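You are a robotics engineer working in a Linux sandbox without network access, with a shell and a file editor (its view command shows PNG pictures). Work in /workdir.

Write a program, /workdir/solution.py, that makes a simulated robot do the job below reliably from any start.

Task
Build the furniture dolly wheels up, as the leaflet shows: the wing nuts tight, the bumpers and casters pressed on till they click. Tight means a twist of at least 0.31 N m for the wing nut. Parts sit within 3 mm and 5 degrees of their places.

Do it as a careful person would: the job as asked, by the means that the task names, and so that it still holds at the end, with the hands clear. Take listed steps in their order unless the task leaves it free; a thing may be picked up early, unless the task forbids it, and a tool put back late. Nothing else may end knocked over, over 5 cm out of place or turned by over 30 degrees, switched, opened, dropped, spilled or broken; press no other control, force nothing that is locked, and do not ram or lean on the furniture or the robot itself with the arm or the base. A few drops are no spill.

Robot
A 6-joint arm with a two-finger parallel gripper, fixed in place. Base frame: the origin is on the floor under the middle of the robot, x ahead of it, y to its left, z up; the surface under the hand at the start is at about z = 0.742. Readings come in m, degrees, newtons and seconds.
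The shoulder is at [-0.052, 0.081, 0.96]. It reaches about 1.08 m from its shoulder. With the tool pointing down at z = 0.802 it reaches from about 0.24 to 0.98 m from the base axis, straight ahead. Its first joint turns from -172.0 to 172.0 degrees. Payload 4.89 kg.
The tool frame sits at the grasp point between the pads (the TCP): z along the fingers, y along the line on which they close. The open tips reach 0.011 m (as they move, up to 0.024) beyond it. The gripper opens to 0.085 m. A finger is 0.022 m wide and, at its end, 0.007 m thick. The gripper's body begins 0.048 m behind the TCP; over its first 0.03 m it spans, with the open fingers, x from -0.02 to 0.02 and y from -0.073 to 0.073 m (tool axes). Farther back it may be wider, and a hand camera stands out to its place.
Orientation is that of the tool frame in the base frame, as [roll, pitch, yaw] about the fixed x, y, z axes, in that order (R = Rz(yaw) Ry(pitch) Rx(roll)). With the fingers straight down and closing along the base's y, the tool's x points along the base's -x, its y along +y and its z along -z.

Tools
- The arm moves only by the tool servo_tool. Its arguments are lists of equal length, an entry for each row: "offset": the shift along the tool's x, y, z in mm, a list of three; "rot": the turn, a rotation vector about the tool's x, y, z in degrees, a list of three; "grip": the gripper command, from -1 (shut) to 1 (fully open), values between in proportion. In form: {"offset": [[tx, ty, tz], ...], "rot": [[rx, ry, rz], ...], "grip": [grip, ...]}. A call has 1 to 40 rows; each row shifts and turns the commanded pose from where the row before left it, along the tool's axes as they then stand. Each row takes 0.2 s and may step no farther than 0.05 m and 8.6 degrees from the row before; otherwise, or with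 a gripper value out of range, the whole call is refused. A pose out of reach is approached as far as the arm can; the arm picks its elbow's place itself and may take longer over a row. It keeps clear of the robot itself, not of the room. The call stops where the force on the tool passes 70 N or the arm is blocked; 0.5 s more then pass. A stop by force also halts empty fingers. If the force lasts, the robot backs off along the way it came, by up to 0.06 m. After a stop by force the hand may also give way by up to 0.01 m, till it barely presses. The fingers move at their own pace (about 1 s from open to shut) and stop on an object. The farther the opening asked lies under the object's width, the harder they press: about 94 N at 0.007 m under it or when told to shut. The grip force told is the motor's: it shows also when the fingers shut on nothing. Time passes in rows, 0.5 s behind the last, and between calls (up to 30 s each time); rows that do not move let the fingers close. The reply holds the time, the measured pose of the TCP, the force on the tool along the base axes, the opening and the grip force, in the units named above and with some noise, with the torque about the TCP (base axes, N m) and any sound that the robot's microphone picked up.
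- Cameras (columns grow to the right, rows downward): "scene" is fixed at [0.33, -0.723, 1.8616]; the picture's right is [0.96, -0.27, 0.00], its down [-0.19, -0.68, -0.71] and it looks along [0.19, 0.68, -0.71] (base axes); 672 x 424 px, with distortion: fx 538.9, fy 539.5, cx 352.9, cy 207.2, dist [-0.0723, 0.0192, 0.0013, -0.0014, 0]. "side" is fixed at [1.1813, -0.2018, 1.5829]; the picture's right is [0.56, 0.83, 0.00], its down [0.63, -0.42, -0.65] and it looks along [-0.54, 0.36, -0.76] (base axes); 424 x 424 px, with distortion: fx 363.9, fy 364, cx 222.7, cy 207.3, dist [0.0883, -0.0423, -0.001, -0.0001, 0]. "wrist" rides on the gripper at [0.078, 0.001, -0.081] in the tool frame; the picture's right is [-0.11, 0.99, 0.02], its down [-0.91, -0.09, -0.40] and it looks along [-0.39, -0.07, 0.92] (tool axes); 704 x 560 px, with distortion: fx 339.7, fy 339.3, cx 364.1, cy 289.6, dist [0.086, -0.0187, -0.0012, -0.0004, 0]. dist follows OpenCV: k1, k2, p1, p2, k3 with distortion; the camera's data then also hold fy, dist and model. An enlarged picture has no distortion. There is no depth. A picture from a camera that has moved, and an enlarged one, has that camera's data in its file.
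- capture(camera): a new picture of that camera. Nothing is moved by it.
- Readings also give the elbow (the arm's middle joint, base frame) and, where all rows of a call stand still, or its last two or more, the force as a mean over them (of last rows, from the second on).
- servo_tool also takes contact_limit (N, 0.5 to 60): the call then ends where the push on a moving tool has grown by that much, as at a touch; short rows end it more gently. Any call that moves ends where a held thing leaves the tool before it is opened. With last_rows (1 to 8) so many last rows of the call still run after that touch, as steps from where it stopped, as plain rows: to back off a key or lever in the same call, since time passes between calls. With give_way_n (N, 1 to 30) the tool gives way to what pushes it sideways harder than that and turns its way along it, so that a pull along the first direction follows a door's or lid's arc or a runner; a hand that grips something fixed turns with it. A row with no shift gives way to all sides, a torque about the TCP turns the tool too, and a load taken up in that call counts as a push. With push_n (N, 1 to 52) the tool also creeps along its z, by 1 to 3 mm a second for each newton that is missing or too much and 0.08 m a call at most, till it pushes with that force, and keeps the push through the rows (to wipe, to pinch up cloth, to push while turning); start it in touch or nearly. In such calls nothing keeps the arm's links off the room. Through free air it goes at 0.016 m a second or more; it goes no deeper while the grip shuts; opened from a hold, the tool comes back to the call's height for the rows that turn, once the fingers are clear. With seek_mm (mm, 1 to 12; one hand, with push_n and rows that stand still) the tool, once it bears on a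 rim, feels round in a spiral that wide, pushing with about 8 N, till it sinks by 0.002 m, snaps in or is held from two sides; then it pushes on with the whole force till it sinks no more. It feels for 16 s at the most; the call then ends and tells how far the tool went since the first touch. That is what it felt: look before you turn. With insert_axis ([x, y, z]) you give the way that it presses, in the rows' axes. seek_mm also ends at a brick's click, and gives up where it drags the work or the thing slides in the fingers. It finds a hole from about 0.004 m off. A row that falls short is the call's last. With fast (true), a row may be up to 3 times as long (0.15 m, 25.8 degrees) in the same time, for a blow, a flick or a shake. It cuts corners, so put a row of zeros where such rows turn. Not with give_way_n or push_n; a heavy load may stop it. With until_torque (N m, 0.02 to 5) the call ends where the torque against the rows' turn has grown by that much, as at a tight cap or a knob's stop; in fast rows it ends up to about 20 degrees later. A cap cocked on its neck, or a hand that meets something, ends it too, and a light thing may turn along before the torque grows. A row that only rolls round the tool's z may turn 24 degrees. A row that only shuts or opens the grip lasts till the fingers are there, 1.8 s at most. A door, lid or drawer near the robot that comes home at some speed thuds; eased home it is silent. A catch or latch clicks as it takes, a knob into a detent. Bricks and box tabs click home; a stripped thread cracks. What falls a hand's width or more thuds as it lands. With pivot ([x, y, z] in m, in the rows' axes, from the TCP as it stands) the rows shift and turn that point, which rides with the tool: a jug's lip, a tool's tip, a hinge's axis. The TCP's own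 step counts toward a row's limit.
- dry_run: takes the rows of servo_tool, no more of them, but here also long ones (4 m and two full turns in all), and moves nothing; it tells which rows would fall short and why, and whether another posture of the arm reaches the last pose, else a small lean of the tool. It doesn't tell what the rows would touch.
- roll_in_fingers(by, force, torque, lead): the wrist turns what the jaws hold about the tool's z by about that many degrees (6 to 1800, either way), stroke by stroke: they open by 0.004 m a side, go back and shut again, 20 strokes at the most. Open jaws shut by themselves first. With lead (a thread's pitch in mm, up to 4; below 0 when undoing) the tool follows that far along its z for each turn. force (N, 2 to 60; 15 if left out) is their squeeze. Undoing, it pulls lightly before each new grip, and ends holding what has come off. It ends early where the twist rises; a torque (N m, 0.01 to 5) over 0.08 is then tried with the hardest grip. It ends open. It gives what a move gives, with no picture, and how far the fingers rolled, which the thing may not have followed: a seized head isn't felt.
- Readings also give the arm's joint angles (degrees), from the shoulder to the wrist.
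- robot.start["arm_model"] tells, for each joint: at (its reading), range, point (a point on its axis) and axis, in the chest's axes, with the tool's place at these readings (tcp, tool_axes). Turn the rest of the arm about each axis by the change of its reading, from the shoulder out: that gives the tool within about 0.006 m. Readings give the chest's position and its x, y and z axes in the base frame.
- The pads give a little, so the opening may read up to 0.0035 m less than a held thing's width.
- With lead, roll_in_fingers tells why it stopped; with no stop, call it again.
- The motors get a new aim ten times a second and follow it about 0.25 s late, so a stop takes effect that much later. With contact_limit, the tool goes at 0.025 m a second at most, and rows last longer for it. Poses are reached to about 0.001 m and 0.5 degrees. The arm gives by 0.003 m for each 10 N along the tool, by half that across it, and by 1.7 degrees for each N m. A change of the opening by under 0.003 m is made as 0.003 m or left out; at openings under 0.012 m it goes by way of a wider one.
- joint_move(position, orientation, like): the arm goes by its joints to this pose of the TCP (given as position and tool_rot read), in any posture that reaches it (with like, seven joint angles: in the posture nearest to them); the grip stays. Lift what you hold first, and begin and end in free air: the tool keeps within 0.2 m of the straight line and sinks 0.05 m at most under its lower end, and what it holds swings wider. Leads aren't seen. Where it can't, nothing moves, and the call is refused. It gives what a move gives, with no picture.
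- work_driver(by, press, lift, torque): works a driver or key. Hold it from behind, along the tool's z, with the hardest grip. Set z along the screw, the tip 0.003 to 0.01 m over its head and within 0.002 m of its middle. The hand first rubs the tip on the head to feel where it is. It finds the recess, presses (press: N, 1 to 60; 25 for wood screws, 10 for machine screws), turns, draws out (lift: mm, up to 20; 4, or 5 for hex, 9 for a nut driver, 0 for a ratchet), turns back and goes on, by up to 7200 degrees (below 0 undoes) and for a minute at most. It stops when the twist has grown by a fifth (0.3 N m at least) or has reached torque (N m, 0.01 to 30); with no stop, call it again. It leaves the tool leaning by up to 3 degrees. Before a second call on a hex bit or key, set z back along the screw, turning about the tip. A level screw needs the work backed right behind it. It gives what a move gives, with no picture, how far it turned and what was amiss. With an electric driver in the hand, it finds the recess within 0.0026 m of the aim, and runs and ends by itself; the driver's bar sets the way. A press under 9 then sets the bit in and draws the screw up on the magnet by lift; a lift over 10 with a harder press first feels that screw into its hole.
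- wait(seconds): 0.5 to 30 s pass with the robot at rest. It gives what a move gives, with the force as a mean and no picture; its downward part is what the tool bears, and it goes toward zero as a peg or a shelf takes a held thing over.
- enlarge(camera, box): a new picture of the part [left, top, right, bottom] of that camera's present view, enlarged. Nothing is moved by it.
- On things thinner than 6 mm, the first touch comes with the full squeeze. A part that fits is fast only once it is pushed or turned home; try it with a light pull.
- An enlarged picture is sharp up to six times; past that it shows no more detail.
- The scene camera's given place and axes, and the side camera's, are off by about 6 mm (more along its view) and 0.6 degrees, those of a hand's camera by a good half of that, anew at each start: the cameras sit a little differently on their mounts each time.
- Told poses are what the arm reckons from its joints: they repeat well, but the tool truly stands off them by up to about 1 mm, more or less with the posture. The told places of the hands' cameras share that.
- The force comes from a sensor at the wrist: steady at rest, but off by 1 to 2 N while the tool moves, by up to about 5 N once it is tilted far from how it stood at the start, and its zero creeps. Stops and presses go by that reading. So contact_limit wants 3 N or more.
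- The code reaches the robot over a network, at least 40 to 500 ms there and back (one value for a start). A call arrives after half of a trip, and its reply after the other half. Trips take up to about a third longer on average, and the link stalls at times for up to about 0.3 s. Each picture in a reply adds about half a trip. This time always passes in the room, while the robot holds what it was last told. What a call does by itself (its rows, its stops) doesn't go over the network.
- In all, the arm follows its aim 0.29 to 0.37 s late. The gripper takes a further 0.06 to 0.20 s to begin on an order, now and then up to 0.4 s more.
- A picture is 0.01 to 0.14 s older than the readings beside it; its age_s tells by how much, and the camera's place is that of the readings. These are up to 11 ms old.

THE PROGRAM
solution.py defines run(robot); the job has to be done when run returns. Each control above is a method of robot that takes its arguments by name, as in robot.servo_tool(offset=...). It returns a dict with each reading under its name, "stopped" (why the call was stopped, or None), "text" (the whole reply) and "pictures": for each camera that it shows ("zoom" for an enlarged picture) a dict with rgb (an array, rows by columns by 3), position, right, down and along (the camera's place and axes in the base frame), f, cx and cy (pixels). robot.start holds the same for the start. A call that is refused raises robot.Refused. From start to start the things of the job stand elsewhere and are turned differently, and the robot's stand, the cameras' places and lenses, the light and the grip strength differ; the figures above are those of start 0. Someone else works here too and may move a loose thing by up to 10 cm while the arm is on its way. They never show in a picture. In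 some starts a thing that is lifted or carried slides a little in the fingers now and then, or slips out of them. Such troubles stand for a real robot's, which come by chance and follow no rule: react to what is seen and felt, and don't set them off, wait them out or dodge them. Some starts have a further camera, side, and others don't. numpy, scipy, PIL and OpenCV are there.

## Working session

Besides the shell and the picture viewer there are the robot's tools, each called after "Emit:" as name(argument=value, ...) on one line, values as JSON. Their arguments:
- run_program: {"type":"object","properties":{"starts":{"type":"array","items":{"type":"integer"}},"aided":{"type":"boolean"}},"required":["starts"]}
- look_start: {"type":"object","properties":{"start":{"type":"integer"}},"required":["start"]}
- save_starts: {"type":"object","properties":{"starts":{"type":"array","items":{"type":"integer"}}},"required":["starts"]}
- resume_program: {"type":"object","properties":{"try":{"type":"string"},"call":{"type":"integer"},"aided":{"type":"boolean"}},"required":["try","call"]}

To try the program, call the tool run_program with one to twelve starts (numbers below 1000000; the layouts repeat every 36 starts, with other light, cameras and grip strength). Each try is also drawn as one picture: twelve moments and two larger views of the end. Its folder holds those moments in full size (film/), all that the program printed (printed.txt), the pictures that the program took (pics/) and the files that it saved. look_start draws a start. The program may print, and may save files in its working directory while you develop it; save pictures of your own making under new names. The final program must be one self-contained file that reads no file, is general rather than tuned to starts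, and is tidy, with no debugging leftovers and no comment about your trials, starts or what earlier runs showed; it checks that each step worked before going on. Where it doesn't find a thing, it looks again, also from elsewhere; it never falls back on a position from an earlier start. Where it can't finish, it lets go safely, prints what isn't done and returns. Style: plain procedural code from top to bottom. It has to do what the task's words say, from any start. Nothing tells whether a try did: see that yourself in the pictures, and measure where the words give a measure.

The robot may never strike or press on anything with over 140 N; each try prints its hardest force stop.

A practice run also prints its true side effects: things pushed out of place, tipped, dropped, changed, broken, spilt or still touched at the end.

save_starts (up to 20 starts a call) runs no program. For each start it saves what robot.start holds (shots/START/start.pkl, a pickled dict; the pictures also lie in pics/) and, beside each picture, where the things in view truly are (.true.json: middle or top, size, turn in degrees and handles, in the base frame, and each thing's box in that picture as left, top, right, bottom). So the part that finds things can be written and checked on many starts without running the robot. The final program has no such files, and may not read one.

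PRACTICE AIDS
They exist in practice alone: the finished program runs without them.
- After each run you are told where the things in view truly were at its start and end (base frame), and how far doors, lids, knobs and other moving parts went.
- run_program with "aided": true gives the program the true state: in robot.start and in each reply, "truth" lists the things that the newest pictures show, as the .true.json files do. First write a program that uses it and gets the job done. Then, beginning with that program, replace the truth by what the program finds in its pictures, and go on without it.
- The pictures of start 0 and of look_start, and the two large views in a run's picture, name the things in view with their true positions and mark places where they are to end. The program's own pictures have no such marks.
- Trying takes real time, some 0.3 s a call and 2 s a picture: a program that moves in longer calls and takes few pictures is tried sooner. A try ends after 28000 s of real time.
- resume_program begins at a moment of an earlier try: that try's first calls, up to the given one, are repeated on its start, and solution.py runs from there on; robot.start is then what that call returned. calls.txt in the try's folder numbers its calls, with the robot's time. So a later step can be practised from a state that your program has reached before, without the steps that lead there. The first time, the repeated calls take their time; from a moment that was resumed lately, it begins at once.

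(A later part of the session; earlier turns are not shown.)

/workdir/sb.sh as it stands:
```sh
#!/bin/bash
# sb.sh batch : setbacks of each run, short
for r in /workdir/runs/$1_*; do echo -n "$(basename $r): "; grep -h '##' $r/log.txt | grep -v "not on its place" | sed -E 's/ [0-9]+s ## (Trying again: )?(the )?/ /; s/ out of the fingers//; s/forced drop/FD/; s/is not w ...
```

Emit:
run_program(starts=[36,37,38,39,40,41,42,43,44,45,46,54])

```text
start 36: the program ran to its end; ended at 1168 s after 800 calls; force stops 0; side effects: none; picture: runs/043_start36/film.png
truly, at the start (base frame, m): caster batten middle [0.403, 0.501, 0.755], turned 30.0 degrees; caster batten middle [0.353, 0.588, 0.755], turned 35.0 degrees; washer middle [0.632, -0.079, 0.764], turned -31.0 degrees; washer middle [0.695, -0.026, 0.764], turned 135.0 degrees; washer middle [0.761, 0.028, 0.764], turned 120.0 degrees; washer middle [0.822, 0.08, 0.764], turned -45.0 degrees; corner bumper middle [0.243, 0.635, 0.75], turned 12.0 degrees; wing nut middle [0.701, -0.192, 0.753], turned 83.0 degrees; caster middle [0.583, -0.02, 0.781], turned -50.0 degrees; corner bumper middle [0.379, 0.713, 0.75], turned -139.0 degrees; wing nut middle [0.962, -0.05, 0.753], turned -158.0 degrees; caster middle [0.421, 0.166, 0.758], turned -36.0 degrees; corner bumper middle [0.596, 0.783, 0.75], turned 166.0 degrees; wing nut middle [0.856, -0.152, 0.753], turned 111.0 degrees; caster middle [0.711, 0.086, 0.781], turned -50.0 degrees; corner bumper middle [0.698, 0.479, 0.75], turned 132.0 degrees
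truly, at the end (base frame, m): caster batten middle [0.509, 0.261, 0.774], turned -56.0 degrees; caster batten middle [0.616, 0.334, 0.774], turned -56.0 degrees; washer middle [0.587, 0.375, 0.786], turned 8.0 degrees; washer middle [0.481, 0.302, 0.786], turned -178.0 degrees; washer middle [0.643, 0.293, 0.786], turned 139.0 degrees; washer middle [0.537, 0.22, 0.786], turned -7.0 degrees; corner bumper middle [0.76, 0.211, 0.769], turned -74.0 degrees; wing nut middle [0.587, 0.375, 0.799], turned 80.0 degrees; caster middle [0.692, 0.221, 0.802], turned -56.0 degrees; corner bumper middle [0.569, 0.082, 0.769], turned 157.0 degrees; wing nut middle [0.537, 0.22, 0.799], turned 64.0 degrees; caster middle [0.437, 0.369, 0.802], turned -56.0 degrees; corner bumper middle [0.364, 0.384, 0.769], turned 162.0 degrees; wing nut middle [0.643, 0.292, 0.799], turned 64.0 degrees; caster middle [0.585, 0.148, 0.802], turned -56.0 degrees; corner bumper middle [0.555, 0.513, 0.769], turned 136.0 degrees
800 1 The dolly is built.

start 37: the program ran to its end; ended at 1387 s after 901 calls; force stops 0; side effects: none; picture: runs/043_start37/film.png
truly, at the start (base frame, m): caster batten middle [0.406, 0.547, 0.76], turned 17.0 degrees; caster batten middle [0.341, 0.628, 0.76], turned 15.0 degrees; washer middle [0.622, -0.048, 0.768], turned 107.0 degrees; washer middle [0.695, -0.008, 0.768], turned -59.0 degrees; washer middle [0.765, 0.031, 0.768], turned -71.0 degrees; washer middle [0.836, 0.067, 0.768], turned -73.0 degrees; corner bumper middle [0.328, 0.391, 0.755], turned -149.0 degrees; wing nut middle [0.901, -0.067, 0.758], turned -55.0 degrees; caster middle [0.586, 0.018, 0.785], turned -62.0 degrees; corner bumper middle [0.576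, 0.846, 0.755], turned -175.0 degrees; wing nut middle [0.996, 0.088, 0.758], turned -73.0 degrees; caster middle [0.658, 0.057, 0.785], turned -62.0 degrees; corner bumper middle [0.503, 0.743, 0.755], turned -90.0 degrees; wing nut middle [0.719, -0.172, 0.758], turned 89.0 degrees; caster middle [0.502, 0.086, 0.762], turned 19.0 degrees; corner bumper middle [0.361, 0.808, 0.755], turned -106.0 degrees
truly, at the end (base frame, m): caster batten middle [0.628, 0.357, 0.778], turned -59.0 degrees; caster batten middle [0.518, 0.293, 0.778], turned -60.0 degrees; washer middle [0.602, 0.399, 0.79], turned 159.0 degrees; washer middle [0.493, 0.334, 0.79], turned -4.0 degrees; washer middle [0.651, 0.314, 0.79], turned -48.0 degrees; washer middle [0.543, 0.25, 0.79], turned -58.0 degrees; corner bumper middle [0.761, 0.227, 0.773], turned 173.0 degrees; wing nut middle [0.652, 0.314, 0.802], turned -143.0 degrees; caster middle [0.696, 0.242, 0.806], turned -60.0 degrees; corner bumper middle [0.385, 0.422, 0.773], turned 177.0 degrees; wing nut middle [0.543, 0.25, 0.802], turned -161.0 degrees; caster middle [0.585, 0.177, 0.806], turned -61.0 degrees; corner bumper middle [0.58, 0.536, 0.773], turned -101.0 degrees; wing nut middle [0.603, 0.398, 0.802], turned 44.0 degrees; caster middle [0.563, 0.466, 0.806], turned -60.0 degrees; corner bumper middle [0.566, 0.113, 0.773], turned -164.0 degrees
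901 1 The dolly is built.

start 38: the program ran to its end; ended at 1641 s after 846 calls; force stops 0; side effects: none; picture: runs/043_start38/film.png
truly, at the start (base frame, m): caster batten middle [0.351, 0.624, 0.75], turned 48.0 degrees; caster batten middle [0.311, 0.688, 0.75], turned 45.0 degrees; washer middle [0.71, 0.095, 0.758], turned -46.0 degrees; washer middle [0.771, 0.156, 0.758], turned 128.0 degrees; washer middle [0.831, 0.217, 0.758], turned -45.0 degrees; washer middle [0.893, 0.277, 0.758], turned 117.0 degrees; corner bumper middle [0.224, 0.829, 0.744], turned -152.0 degrees; wing nut middle [0.823, 0.163, 0.756], turned -58.0 degrees; caster middle [0.653, 0.15, 0.777], turned -45.0 degrees; corner bumper middle [0.147, 0.667, 0.744], turned -22.0 degrees; caster middle [0.714, 0.211, 0.777], turned -45.0 degrees; corner bumper middle [0.51, 0.829, 0.744], turned 133.0 degrees; wing nut middle [0.902, 0.046, 0.748], turned -116.0 degrees; caster middle [0.914, 0.423, 0.753], turned -125.0 degrees; corner bumper middle [0.426, 0.877, 0.744], turned 69.0 degrees; wing nut middle [0.833, 0.101, 0.756], turned 142.0 degrees
truly, at the end (base frame, m): caster batten middle [0.606, 0.493, 0.769], turned -44.0 degrees; caster batten middle [0.513, 0.397, 0.769], turned -44.0 degrees; washer middle [0.57, 0.529, 0.782], turned -15.0 degrees; washer middle [0.476, 0.433, 0.782], turned 163.0 degrees; washer middle [0.644, 0.457, 0.782], turned -24.0 degrees; washer middle [0.549, 0.361, 0.782], turned -180.0 degrees; corner bumper middle [0.612, 0.226, 0.764], turned 123.0 degrees; wing nut middle [0.476, 0.433, 0.795], turned -97.0 degrees; caster middle [0.708, 0.394, 0.798], turned -44.0 degrees; corner bumper middle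 [0.78, 0.398, 0.764], turned -87.0 degrees; wing nut middle [0.55, 0.361, 0.795], turned 72.0 degrees; caster middle [0.615, 0.298, 0.798], turned -43.0 degrees; corner bumper middle [0.507, 0.664, 0.764], turned 179.0 degrees; wing nut middle [0.644, 0.457, 0.795], turned 72.0 degrees; caster middle [0.417, 0.491, 0.798], turned -44.0 degrees; corner bumper middle [0.34, 0.492, 0.764], turned 54.0 degrees
846 2 The dolly is built.

start 39: the program ran to its end; ended at 1756 s after 1051 calls; force stops 0; side effects: none; picture: runs/043_start39/film.png
truly, at the start (base frame, m): caster batten middle [0.337, 0.641, 0.752], turned 40.0 degrees; caster batten middle [0.287, 0.766, 0.752], turned 36.0 degrees; washer middle [0.672, 0.125, 0.761], turned -58.0 degrees; washer middle [0.734, 0.182, 0.761], turned 131.0 degrees; washer middle [0.797, 0.239, 0.761], turned 130.0 degrees; washer middle [0.86, 0.296, 0.761], turned -32.0 degrees; corner bumper middle [0.291, 0.48, 0.747], turned -133.0 degrees; wing nut middle [0.852, 0.038, 0.75], turned 44.0 degrees; caster middle [0.38, 0.357, 0.755], turned -164.0 degrees; corner bumper middle [0.12, 0.784, 0.747], turned -177.0 degrees; wing nut middle [0.761, 0.013, 0.75], turned -69.0 degrees; caster middle [1.002, 0.21, 0.755], turned 78.0 degrees; corner bumper middle [0.471, 0.795, 0.747], turned -70.0 degrees; wing nut middle [0.524, 0.22, 0.75], turned 108.0 degrees; caster middle [0.784, 0.509, 0.755], turned 11.0 degrees; corner bumper middle [0.157, 0.873, 0.747], turned -32.0 degrees
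truly, at the end (base frame, m): caster batten middle [0.579, 0.526, 0.771], turned -47.0 degrees; caster batten middle [0.482, 0.436, 0.771], turned -47.0 degrees; washer middle [0.545, 0.562, 0.784], turned -22.0 degrees; washer middle [0.449, 0.472, 0.784], turned 172.0 degrees; washer middle [0.614, 0.488, 0.784], turned 147.0 degrees; washer middle [0.518, 0.399, 0.784], turned -13.0 degrees; corner bumper middle [0.744, 0.424, 0.766], turned -159.0 degrees; wing nut middle [0.614, 0.488, 0.797], turned 68.0 degrees; caster middle [0.674, 0.424, 0.8], turned -47.0 degrees; corner bumper middle [0.572, 0.264, 0.766], turned 126.0 degrees; wing nut middle [0.448, 0.473, 0.797], turned 73.0 degrees; caster middle [0.392, 0.532, 0.8], turned -47.0 degrees; corner bumper middle [0.318, 0.536, 0.766], turned -75.0 degrees; wing nut middle [0.544, 0.562, 0.797], turned -96.0 degrees; caster middle [0.577, 0.334, 0.8], turned -47.0 degrees; corner bumper middle [0.49, 0.697, 0.766], turned -10.0 degrees
1051 0 The dolly is built.

start 40: the program ran to its end; ended at 1234 s after 851 calls; force stops 0; side effects: none; picture: runs/043_start40/film.png
truly, at the start (base frame, m): caster batten middle [0.473, 0.587, 0.751], turned -148.0 degrees; caster batten middle [0.358, 0.617, 0.751], turned 22.0 degrees; washer middle [0.659, -0.036, 0.759], turned -57.0 degrees; washer middle [0.727, 0.008, 0.759], turned -57.0 degrees; washer middle [0.794, 0.051, 0.759], turned -57.0 degrees; washer middle [0.861, 0.095, 0.759], turned -57.0 degrees; corner bumper middle [0.278, 0.707, 0.746], turned 134.0 degrees; wing nut middle [0.653, -0.132, 0.749], turned -163.0 degrees; caster middle [0.855, -0.112, 0.754], turned -24.0 degrees; corner bumper middle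 [0.642, 0.761, 0.746], turned 124.0 degrees; wing nut middle [0.892, 0.046, 0.757], turned -105.0 degrees; caster middle [0.952, -0.06, 0.754], turned -31.0 degrees; corner bumper middle [0.164, 0.663, 0.746], turned -134.0 degrees; wing nut middle [0.712, -0.175, 0.749], turned -176.0 degrees; caster middle [0.908, 0.23, 0.754], turned -41.0 degrees; corner bumper middle [0.522, 0.786, 0.746], turned 81.0 degrees
truly, at the end (base frame, m): caster batten middle [0.529, 0.292, 0.769], turned 123.0 degrees; caster batten middle [0.633, 0.359, 0.769], turned -57.0 degrees; washer middle [0.607, 0.4, 0.781], turned -18.0 degrees; washer middle [0.502, 0.332, 0.781], turned -27.0 degrees; washer middle [0.66, 0.319, 0.781], turned -28.0 degrees; washer middle [0.555, 0.252, 0.781], turned -48.0 degrees; corner bumper middle [0.584, 0.117, 0.764], turned 66.0 degrees; wing nut middle [0.607, 0.4, 0.793], turned 115.0 degrees; caster middle [0.601, 0.181, 0.797], turned -56.0 degrees; corner bumper middle [0.391, 0.414, 0.764], turned 119.0 degrees; wing nut middle [0.555, 0.252, 0.793], turned 106.0 degrees; caster middle [0.461, 0.397, 0.797], turned -57.0 degrees; corner bumper middle [0.771, 0.239, 0.764], turned 159.0 degrees; wing nut middle [0.502, 0.333, 0.793], turned 67.0 degrees; caster middle [0.565, 0.465, 0.797], turned -57.0 degrees; corner bumper middle [0.578, 0.535, 0.764], turned 74.0 degrees
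851 0 The dolly is built.

start 41: the program ran to its end; ended at 1701 s after 883 calls; force stops 0; side effects: none; picture: runs/043_start41/film.png
truly, at the start (base frame, m): caster batten middle [0.319, 0.651, 0.747], turned 39.0 degrees; caster batten middle [0.239, 0.707, 0.747], turned 45.0 degrees; washer middle [0.544, 0.059, 0.755], turned 140.0 degrees; washer middle [0.607, 0.114, 0.755], turned -73.0 degrees; washer middle [0.668, 0.166, 0.755], turned 116.0 degrees; washer middle [0.731, 0.219, 0.755], turned 133.0 degrees; corner bumper middle [0.404, 0.886, 0.741], turned -111.0 degrees; wing nut middle [0.777, 0.074, 0.744], turned 6.0 degrees; caster middle [0.703, -0.008, 0.749], turned 28.0 degrees; corner bumper middle [0.196, 0.486, 0.741], turned -163.0 degrees; wing nut middle [0.581, -0.006, 0.753], turned -34.0 degrees; caster middle [0.557, 0.17, 0.772], turned -55.0 degrees; corner bumper middle [0.319, 0.869, 0.741], turned -38.0 degrees; wing nut middle [0.681, -0.09, 0.744], turned -51.0 degrees; caster middle [0.42, 0.19, 0.749], turned -161.0 degrees; corner bumper middle [0.245, 0.894, 0.741], turned 33.0 degrees
truly, at the end (base frame, m): caster batten middle [0.509, 0.462, 0.765], turned -55.0 degrees; caster batten middle [0.405, 0.389, 0.765], turned -55.0 degrees; washer middle [0.48, 0.503, 0.777], turned -175.0 degrees; washer middle [0.376, 0.429, 0.777], turned -28.0 degrees; washer middle [0.537, 0.423, 0.777], turned 148.0 degrees; washer middle [0.434, 0.35, 0.777], turned 146.0 degrees; corner bumper middle [0.259, 0.508, 0.76], turned -116.0 degrees; wing nut middle [0.537, 0.423, 0.789], turned -86.0 degrees; caster middle [0.482, 0.279, 0.793], turned -55.0 degrees; corner bumper middle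 [0.654, 0.345, 0.76], turned 133.0 degrees; wing nut middle [0.48, 0.503, 0.79], turned -63.0 degrees; caster middle [0.586, 0.352, 0.793], turned -55.0 degrees; corner bumper middle [0.468, 0.213, 0.76], turned -83.0 degrees; wing nut middle [0.376, 0.43, 0.79], turned -68.0 degrees; caster middle [0.436, 0.567, 0.793], turned -55.0 degrees; corner bumper middle [0.445, 0.639, 0.76], turned 20.0 degrees
883 1 The dolly is built.

start 42: the program ran to its end; ended at 1666 s after 922 calls; force stops 0; side effects: none; picture: runs/043_start42/film.png
truly, at the start (base frame, m): caster batten middle [0.523, 0.347, 0.757], turned 25.0 degrees; caster batten middle [0.628, 0.655, 0.757], turned -87.0 degrees; washer middle [0.559, -0.233, 0.765], turned -78.0 degrees; washer middle [0.634, -0.218, 0.765], turned -78.0 degrees; washer middle [0.71, -0.202, 0.765], turned -78.0 degrees; washer middle [0.785, -0.186, 0.765], turned -78.0 degrees; corner bumper middle [0.505, 0.442, 0.753], turned 152.0 degrees; wing nut middle [0.537, -0.373, 0.755], turned -54.0 degrees; caster middle [0.425, -0.029, 0.76], turned 113.0 degrees; corner bumper middle [0.497, 0.585, 0.753], turned -85.0 degrees; wing nut middle [0.749, -0.254, 0.763], turned 168.0 degrees; caster middle [0.93, -0.241, 0.76], turned 48.0 degrees; corner bumper middle [0.415, 0.624, 0.753], turned 168.0 degrees; wing nut middle [0.829, -0.085, 0.755], turned -76.0 degrees; caster middle [0.666, -0.415, 0.76], turned 3.0 degrees; corner bumper middle [0.751, 0.406, 0.753], turned 80.0 degrees
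truly, at the end (base frame, m): caster batten middle [0.646, 0.119, 0.775], turned -77.0 degrees; caster batten middle [0.53, 0.093, 0.775], turned 102.0 degrees; washer middle [0.636, 0.164, 0.786], turned -38.0 degrees; washer middle [0.52, 0.139, 0.786], turned -48.0 degrees; washer middle [0.657, 0.074, 0.786], turned -48.0 degrees; washer middle [0.54, 0.049, 0.786], turned -73.0 degrees; corner bumper middle [0.729, -0.036, 0.77], turned 104.0 degrees; wing nut middle [0.637, 0.164, 0.798], turned -38.0 degrees; caster middle [0.674, -0.004, 0.801], turned -78.0 degrees; corner bumper middle [0.656, 0.295, 0.77], turned -111.0 degrees; wing nut middle [0.657, 0.074, 0.798], turned 129.0 degrees; caster middle [0.504, 0.21, 0.801], turned -78.0 degrees; corner bumper middle [0.521, -0.082, 0.77], turned 99.0 degrees; wing nut middle [0.54, 0.048, 0.798], turned -45.0 degrees; caster middle [0.557, -0.03, 0.801], turned -78.0 degrees; corner bumper middle [0.448, 0.249, 0.77], turned 44.0 degrees
922 0 The dolly is built.

start 43: the program ran to its end; ended at 1387 s after 895 calls; force stops 0; side effects: none; picture: runs/043_start43/film.png
truly, at the start (base frame, m): caster batten middle [0.07, 0.645, 0.749], turned 57.0 degrees; caster batten middle [-0.025, 0.692, 0.749], turned 52.0 degrees; washer middle [0.462, 0.178, 0.757], turned -53.0 degrees; washer middle [0.505, 0.239, 0.757], turned -47.0 degrees; washer middle [0.548, 0.299, 0.757], turned 141.0 degrees; washer middle [0.591, 0.359, 0.757], turned -41.0 degrees; corner bumper middle [-0.126, 0.665, 0.745], turned -60.0 degrees; wing nut middle [0.732, 0.371, 0.748], turned -174.0 degrees; caster middle [0.213, 0.347, 0.752], turned 143.0 degrees; corner bumper middle [-0.124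, 0.766, 0.745], turned 126.0 degrees; wing nut middle [0.684, 0.198, 0.748], turned 1.0 degrees; caster middle [0.45, 0.278, 0.773], turned -35.0 degrees; corner bumper middle [-0.017, 0.889, 0.745], turned 22.0 degrees; wing nut middle [0.62, 0.559, 0.748], turned -4.0 degrees; caster middle [0.741, 0.275, 0.752], turned -158.0 degrees; corner bumper middle [0.09, 0.92, 0.745], turned 158.0 degrees
truly, at the end (base frame, m): caster batten middle [0.346, 0.558, 0.766], turned 130.0 degrees; caster batten middle [0.258, 0.485, 0.766], turned 130.0 degrees; washer middle [0.318, 0.591, 0.777], turned -12.0 degrees; washer middle [0.229, 0.519, 0.777], turned 18.0 degrees; washer middle [0.375, 0.524, 0.777], turned 164.0 degrees; washer middle [0.286, 0.45, 0.777], turned -20.0 degrees; corner bumper middle [0.485, 0.461, 0.762], turned -131.0 degrees; wing nut middle [0.23, 0.519, 0.788], turned 128.0 degrees; caster middle [0.336, 0.392, 0.791], turned -51.0 degrees; corner bumper middle [0.327, 0.33, 0.762], turned 66.0 degrees; wing nut middle [0.318, 0.592, 0.788], turned -19.0 degrees; caster middle [0.424, 0.465, 0.791], turned -50.0 degrees; corner bumper middle [0.277, 0.712, 0.762], turned -9.0 degrees; wing nut middle [0.375, 0.524, 0.788], turned -30.0 degrees; caster middle [0.273, 0.647, 0.791], turned -50.0 degrees; corner bumper middle [0.119, 0.581, 0.762], turned 157.0 degrees
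895 2 The dolly is built.

start 44: the program ran to its end; ended at 1543 s after 897 calls; force stops 0; side effects: none; picture: runs/043_start44/film.png
truly, at the start (base frame, m): caster batten middle [0.534, 0.538, 0.754], turned 26.0 degrees; caster batten middle [0.663, 0.74, 0.754], turned -147.0 degrees; washer middle [0.733, -0.018, 0.762], turned 123.0 degrees; washer middle [0.802, 0.024, 0.762], turned 123.0 degrees; washer middle [0.871, 0.065, 0.762], turned 137.0 degrees; washer middle [0.941, 0.108, 0.762], turned -39.0 degrees; corner bumper middle [0.454, 0.583, 0.749], turned -41.0 degrees; wing nut middle [0.628, 0.079, 0.752], turned 82.0 degrees; caster middle [1.016, 0.23, 0.757], turned 83.0 degrees; corner bumper middle [0.416, 0.786, 0.749], turned 60.0 degrees; wing nut middle [0.894, -0.02, 0.76], turned 46.0 degrees; caster middle [0.764, 0.087, 0.779], turned -59.0 degrees; corner bumper middle [0.359, 0.627, 0.749], turned 2.0 degrees; wing nut middle [0.665, -0.04, 0.752], turned -67.0 degrees; caster middle [0.817, 0.424, 0.757], turned 17.0 degrees; corner bumper middle [0.605, 0.833, 0.749], turned 131.0 degrees
truly, at the end (base frame, m): caster batten middle [0.728, 0.37, 0.772], turned -59.0 degrees; caster batten middle [0.62, 0.306, 0.772], turned 121.0 degrees; washer middle [0.702, 0.411, 0.784], turned 162.0 degrees; washer middle [0.595, 0.348, 0.784], turned -170.0 degrees; washer middle [0.752, 0.328, 0.784], turned 146.0 degrees; washer middle [0.644, 0.265, 0.784], turned -29.0 degrees; corner bumper middle [0.667, 0.128, 0.767], turned -91.0 degrees; wing nut middle [0.703, 0.411, 0.796], turned 38.0 degrees; caster middle [0.664, 0.478, 0.799], turned -59.0 degrees; corner bumper middle [0.68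, 0.548, 0.767], turned 79.0 degrees; wing nut middle [0.644, 0.265, 0.796], turned -140.0 degrees; caster middle [0.796, 0.256, 0.799], turned -59.0 degrees; corner bumper middle [0.86, 0.242, 0.767], turned -48.0 degrees; wing nut middle [0.595, 0.348, 0.796], turned -123.0 degrees; caster middle [0.687, 0.192, 0.799], turned -59.0 degrees; corner bumper middle [0.487, 0.434, 0.767], turned 122.0 degrees
897 0 The dolly is built.

start 45: the program ran to its end; ended at 2077 s after 1066 calls; force stops 0; side effects: none; picture: runs/043_start45/film.png
truly, at the start (base frame, m): caster batten middle [0.409, 0.648, 0.761], turned 36.0 degrees; caster batten middle [0.394, 0.783, 0.761], turned -142.0 degrees; washer middle [0.7, 0.132, 0.769], turned 119.0 degrees; washer middle [0.766, 0.18, 0.769], turned 113.0 degrees; washer middle [0.832, 0.226, 0.769], turned 113.0 degrees; washer middle [0.9, 0.275, 0.769], turned -70.0 degrees; corner bumper middle [0.167, 0.79, 0.755], turned -84.0 degrees; wing nut middle [0.776, -0.046, 0.758], turned -13.0 degrees; caster middle [0.444, 0.385, 0.763], turned 56.0 degrees; corner bumper middle [0.23, 0.673, 0.755], turned 168.0 degrees; wing nut middle [0.846, 0.024, 0.758], turned -50.0 degrees; caster middle [0.954, 0.114, 0.763], turned -36.0 degrees; corner bumper middle [0.328, 0.832, 0.755], turned 87.0 degrees; wing nut middle [1.043, 0.366, 0.758], turned 112.0 degrees; caster middle [0.946, 0.375, 0.763], turned 12.0 degrees; corner bumper middle [0.57, 0.79, 0.755], turned 13.0 degrees
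truly, at the end (base frame, m): caster batten middle [0.647, 0.509, 0.779], turned -51.0 degrees; caster batten middle [0.548, 0.429, 0.779], turned 129.0 degrees; washer middle [0.615, 0.547, 0.791], turned 151.0 degrees; washer middle [0.516, 0.467, 0.791], turned 138.0 degrees; washer middle [0.677, 0.47, 0.791], turned 138.0 degrees; washer middle [0.578, 0.391, 0.791], turned -45.0 degrees; corner bumper middle [0.621, 0.257, 0.774], turned -165.0 degrees; wing nut middle [0.616, 0.547, 0.804], turned -172.0 degrees; caster middle [0.732, 0.404, 0.807], turned -51.0 degrees; corner bumper middle [0.799, 0.399, 0.774], turned 127.0 degrees; wing nut middle [0.516, 0.468, 0.804], turned -177.0 degrees; caster middle [0.632, 0.323, 0.807], turned -52.0 degrees; corner bumper middle [0.573, 0.681, 0.774], turned 76.0 degrees; wing nut middle [0.578, 0.391, 0.804], turned -5.0 degrees; caster middle [0.468, 0.529, 0.807], turned -51.0 degrees; corner bumper middle [0.395, 0.539, 0.774], turned 12.0 degrees
1066 2 The dolly is built.

start 46: the program ran to its end; ended at 1519 s after 881 calls; force stops 0; side effects: none; picture: runs/043_start46/film.png
truly, at the start (base frame, m): caster batten middle [0.334, 0.659, 0.753], turned 38.0 degrees; caster batten middle [0.274, 0.726, 0.753], turned 50.0 degrees; washer middle [0.607, 0.09, 0.761], turned -51.0 degrees; washer middle [0.669, 0.142, 0.761], turned 132.0 degrees; washer middle [0.732, 0.191, 0.761], turned 116.0 degrees; washer middle [0.794, 0.243, 0.761], turned -38.0 degrees; corner bumper middle [0.143, 0.853, 0.748], turned 127.0 degrees; wing nut middle [0.726, -0.032, 0.751], turned 77.0 degrees; caster middle [0.56, 0.149, 0.778], turned -51.0 degrees; corner bumper middle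 [0.43, 0.908, 0.748], turned -142.0 degrees; wing nut middle [0.892, 0.133, 0.751], turned -114.0 degrees; caster middle [0.776, 0.035, 0.755], turned 55.0 degrees; corner bumper middle [0.17, 0.773, 0.748], turned -63.0 degrees; wing nut middle [0.739, 0.45, 0.751], turned -2.0 degrees; caster middle [0.459, 0.182, 0.755], turned 138.0 degrees; corner bumper middle [0.237, 0.87, 0.748], turned -161.0 degrees
truly, at the end (base frame, m): caster batten middle [0.542, 0.503, 0.771], turned -53.0 degrees; caster batten middle [0.441, 0.428, 0.771], turned -53.0 degrees; washer middle [0.512, 0.541, 0.783], turned 10.0 degrees; washer middle [0.413, 0.466, 0.783], turned 180.0 degrees; washer middle [0.571, 0.465, 0.783], turned 137.0 degrees; washer middle [0.471, 0.39, 0.783], turned -22.0 degrees; corner bumper middle [0.51, 0.257, 0.766], turned 37.0 degrees; wing nut middle [0.512, 0.542, 0.795], turned 133.0 degrees; caster middle [0.621, 0.398, 0.798], turned -53.0 degrees; corner bumper middle [0.296, 0.539, 0.766], turned -146.0 degrees; wing nut middle [0.571, 0.465, 0.795], turned 121.0 degrees; caster middle [0.466, 0.603, 0.798], turned -52.0 degrees; corner bumper middle [0.688, 0.392, 0.766], turned -117.0 degrees; wing nut middle [0.413, 0.466, 0.795], turned -45.0 degrees; caster middle [0.521, 0.323, 0.798], turned -53.0 degrees; corner bumper middle [0.473, 0.674, 0.766], turned 175.0 degrees
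881 2 The dolly is built.

start 54: the program ran to its end; ended at 1693 s after 907 calls; force stops 0; side effects: none; picture: runs/043_start54/film.png
truly, at the start (base frame, m): caster batten middle [0.491, 0.569, 0.752], turned -157.0 degrees; caster batten middle [0.31, 0.589, 0.752], turned 15.0 degrees; washer middle [0.609, -0.046, 0.76], turned -70.0 degrees; washer middle [0.678, -0.014, 0.76], turned -58.0 degrees; washer middle [0.747, 0.02, 0.76], turned 124.0 degrees; washer middle [0.816, 0.054, 0.76], turned 119.0 degrees; corner bumper middle [0.315, 0.449, 0.747], turned -32.0 degrees; wing nut middle [0.766, -0.121, 0.75], turned -66.0 degrees; caster middle [0.72, -0.188, 0.755], turned 118.0 degrees; corner bumper middle [0.33, 0.722, 0.747], turned -69.0 degrees; wing nut middle [0.935, -0.045, 0.75], turned 115.0 degrees; caster middle [0.993, -0.017, 0.755], turned -171.0 degrees; corner bumper middle [0.496, 0.713, 0.747], turned 0.0 degrees; wing nut middle [0.776, 0.396, 0.75], turned -32.0 degrees; caster middle [0.446, 0.147, 0.755], turned -94.0 degrees; corner bumper middle [0.232, 0.674, 0.747], turned 52.0 degrees
truly, at the end (base frame, m): caster batten middle [0.517, 0.257, 0.769], turned 126.0 degrees; caster batten middle [0.614, 0.327, 0.769], turned -54.0 degrees; washer middle [0.586, 0.365, 0.781], turned -31.0 degrees; washer middle [0.49, 0.294, 0.781], turned -5.0 degrees; washer middle [0.641, 0.29, 0.781], turned 143.0 degrees; washer middle [0.544, 0.22, 0.781], turned 120.0 degrees; corner bumper middle [0.751, 0.218, 0.765], turned -47.0 degrees; wing nut middle [0.586, 0.365, 0.792], turned -78.0 degrees; caster middle [0.592, 0.155, 0.795], turned -54.0 degrees; corner bumper middle [0.552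, 0.492, 0.765], turned -92.0 degrees; wing nut middle [0.641, 0.29, 0.792], turned 77.0 degrees; caster middle [0.446, 0.354, 0.795], turned -54.0 degrees; corner bumper middle [0.379, 0.366, 0.765], turned -12.0 degrees; wing nut middle [0.49, 0.294, 0.792], turned -146.0 degrees; caster middle [0.688, 0.225, 0.795], turned -54.0 degrees; corner bumper middle [0.578, 0.092, 0.765], turned -30.0 degrees
907 2 The dolly is built.
```

```bash
cd /workdir && ./sb.sh 043
```

```text
043_start36: 303 batten moved;800 The dolly is built;

043_start37: 850 caster slipped;901 The dolly is built;

043_start38: 332 batten slipped;846 The dolly is built;

043_start39: 1051 The dolly is built;

043_start40: 851 The dolly is built;

043_start41: 222 there is no room for the fingers;883 The dolly is built;

043_start42: 922 The dolly is built;

043_start43: 503 nut slipped;895 The dolly is built;

043_start44: 897 The dolly is built;

043_start45: 1066 The dolly is built;

043_start46: 223 bumper slipped;881 The dolly is built;

043_start54: 175 bumper slipped;907 The dolly is built;
```

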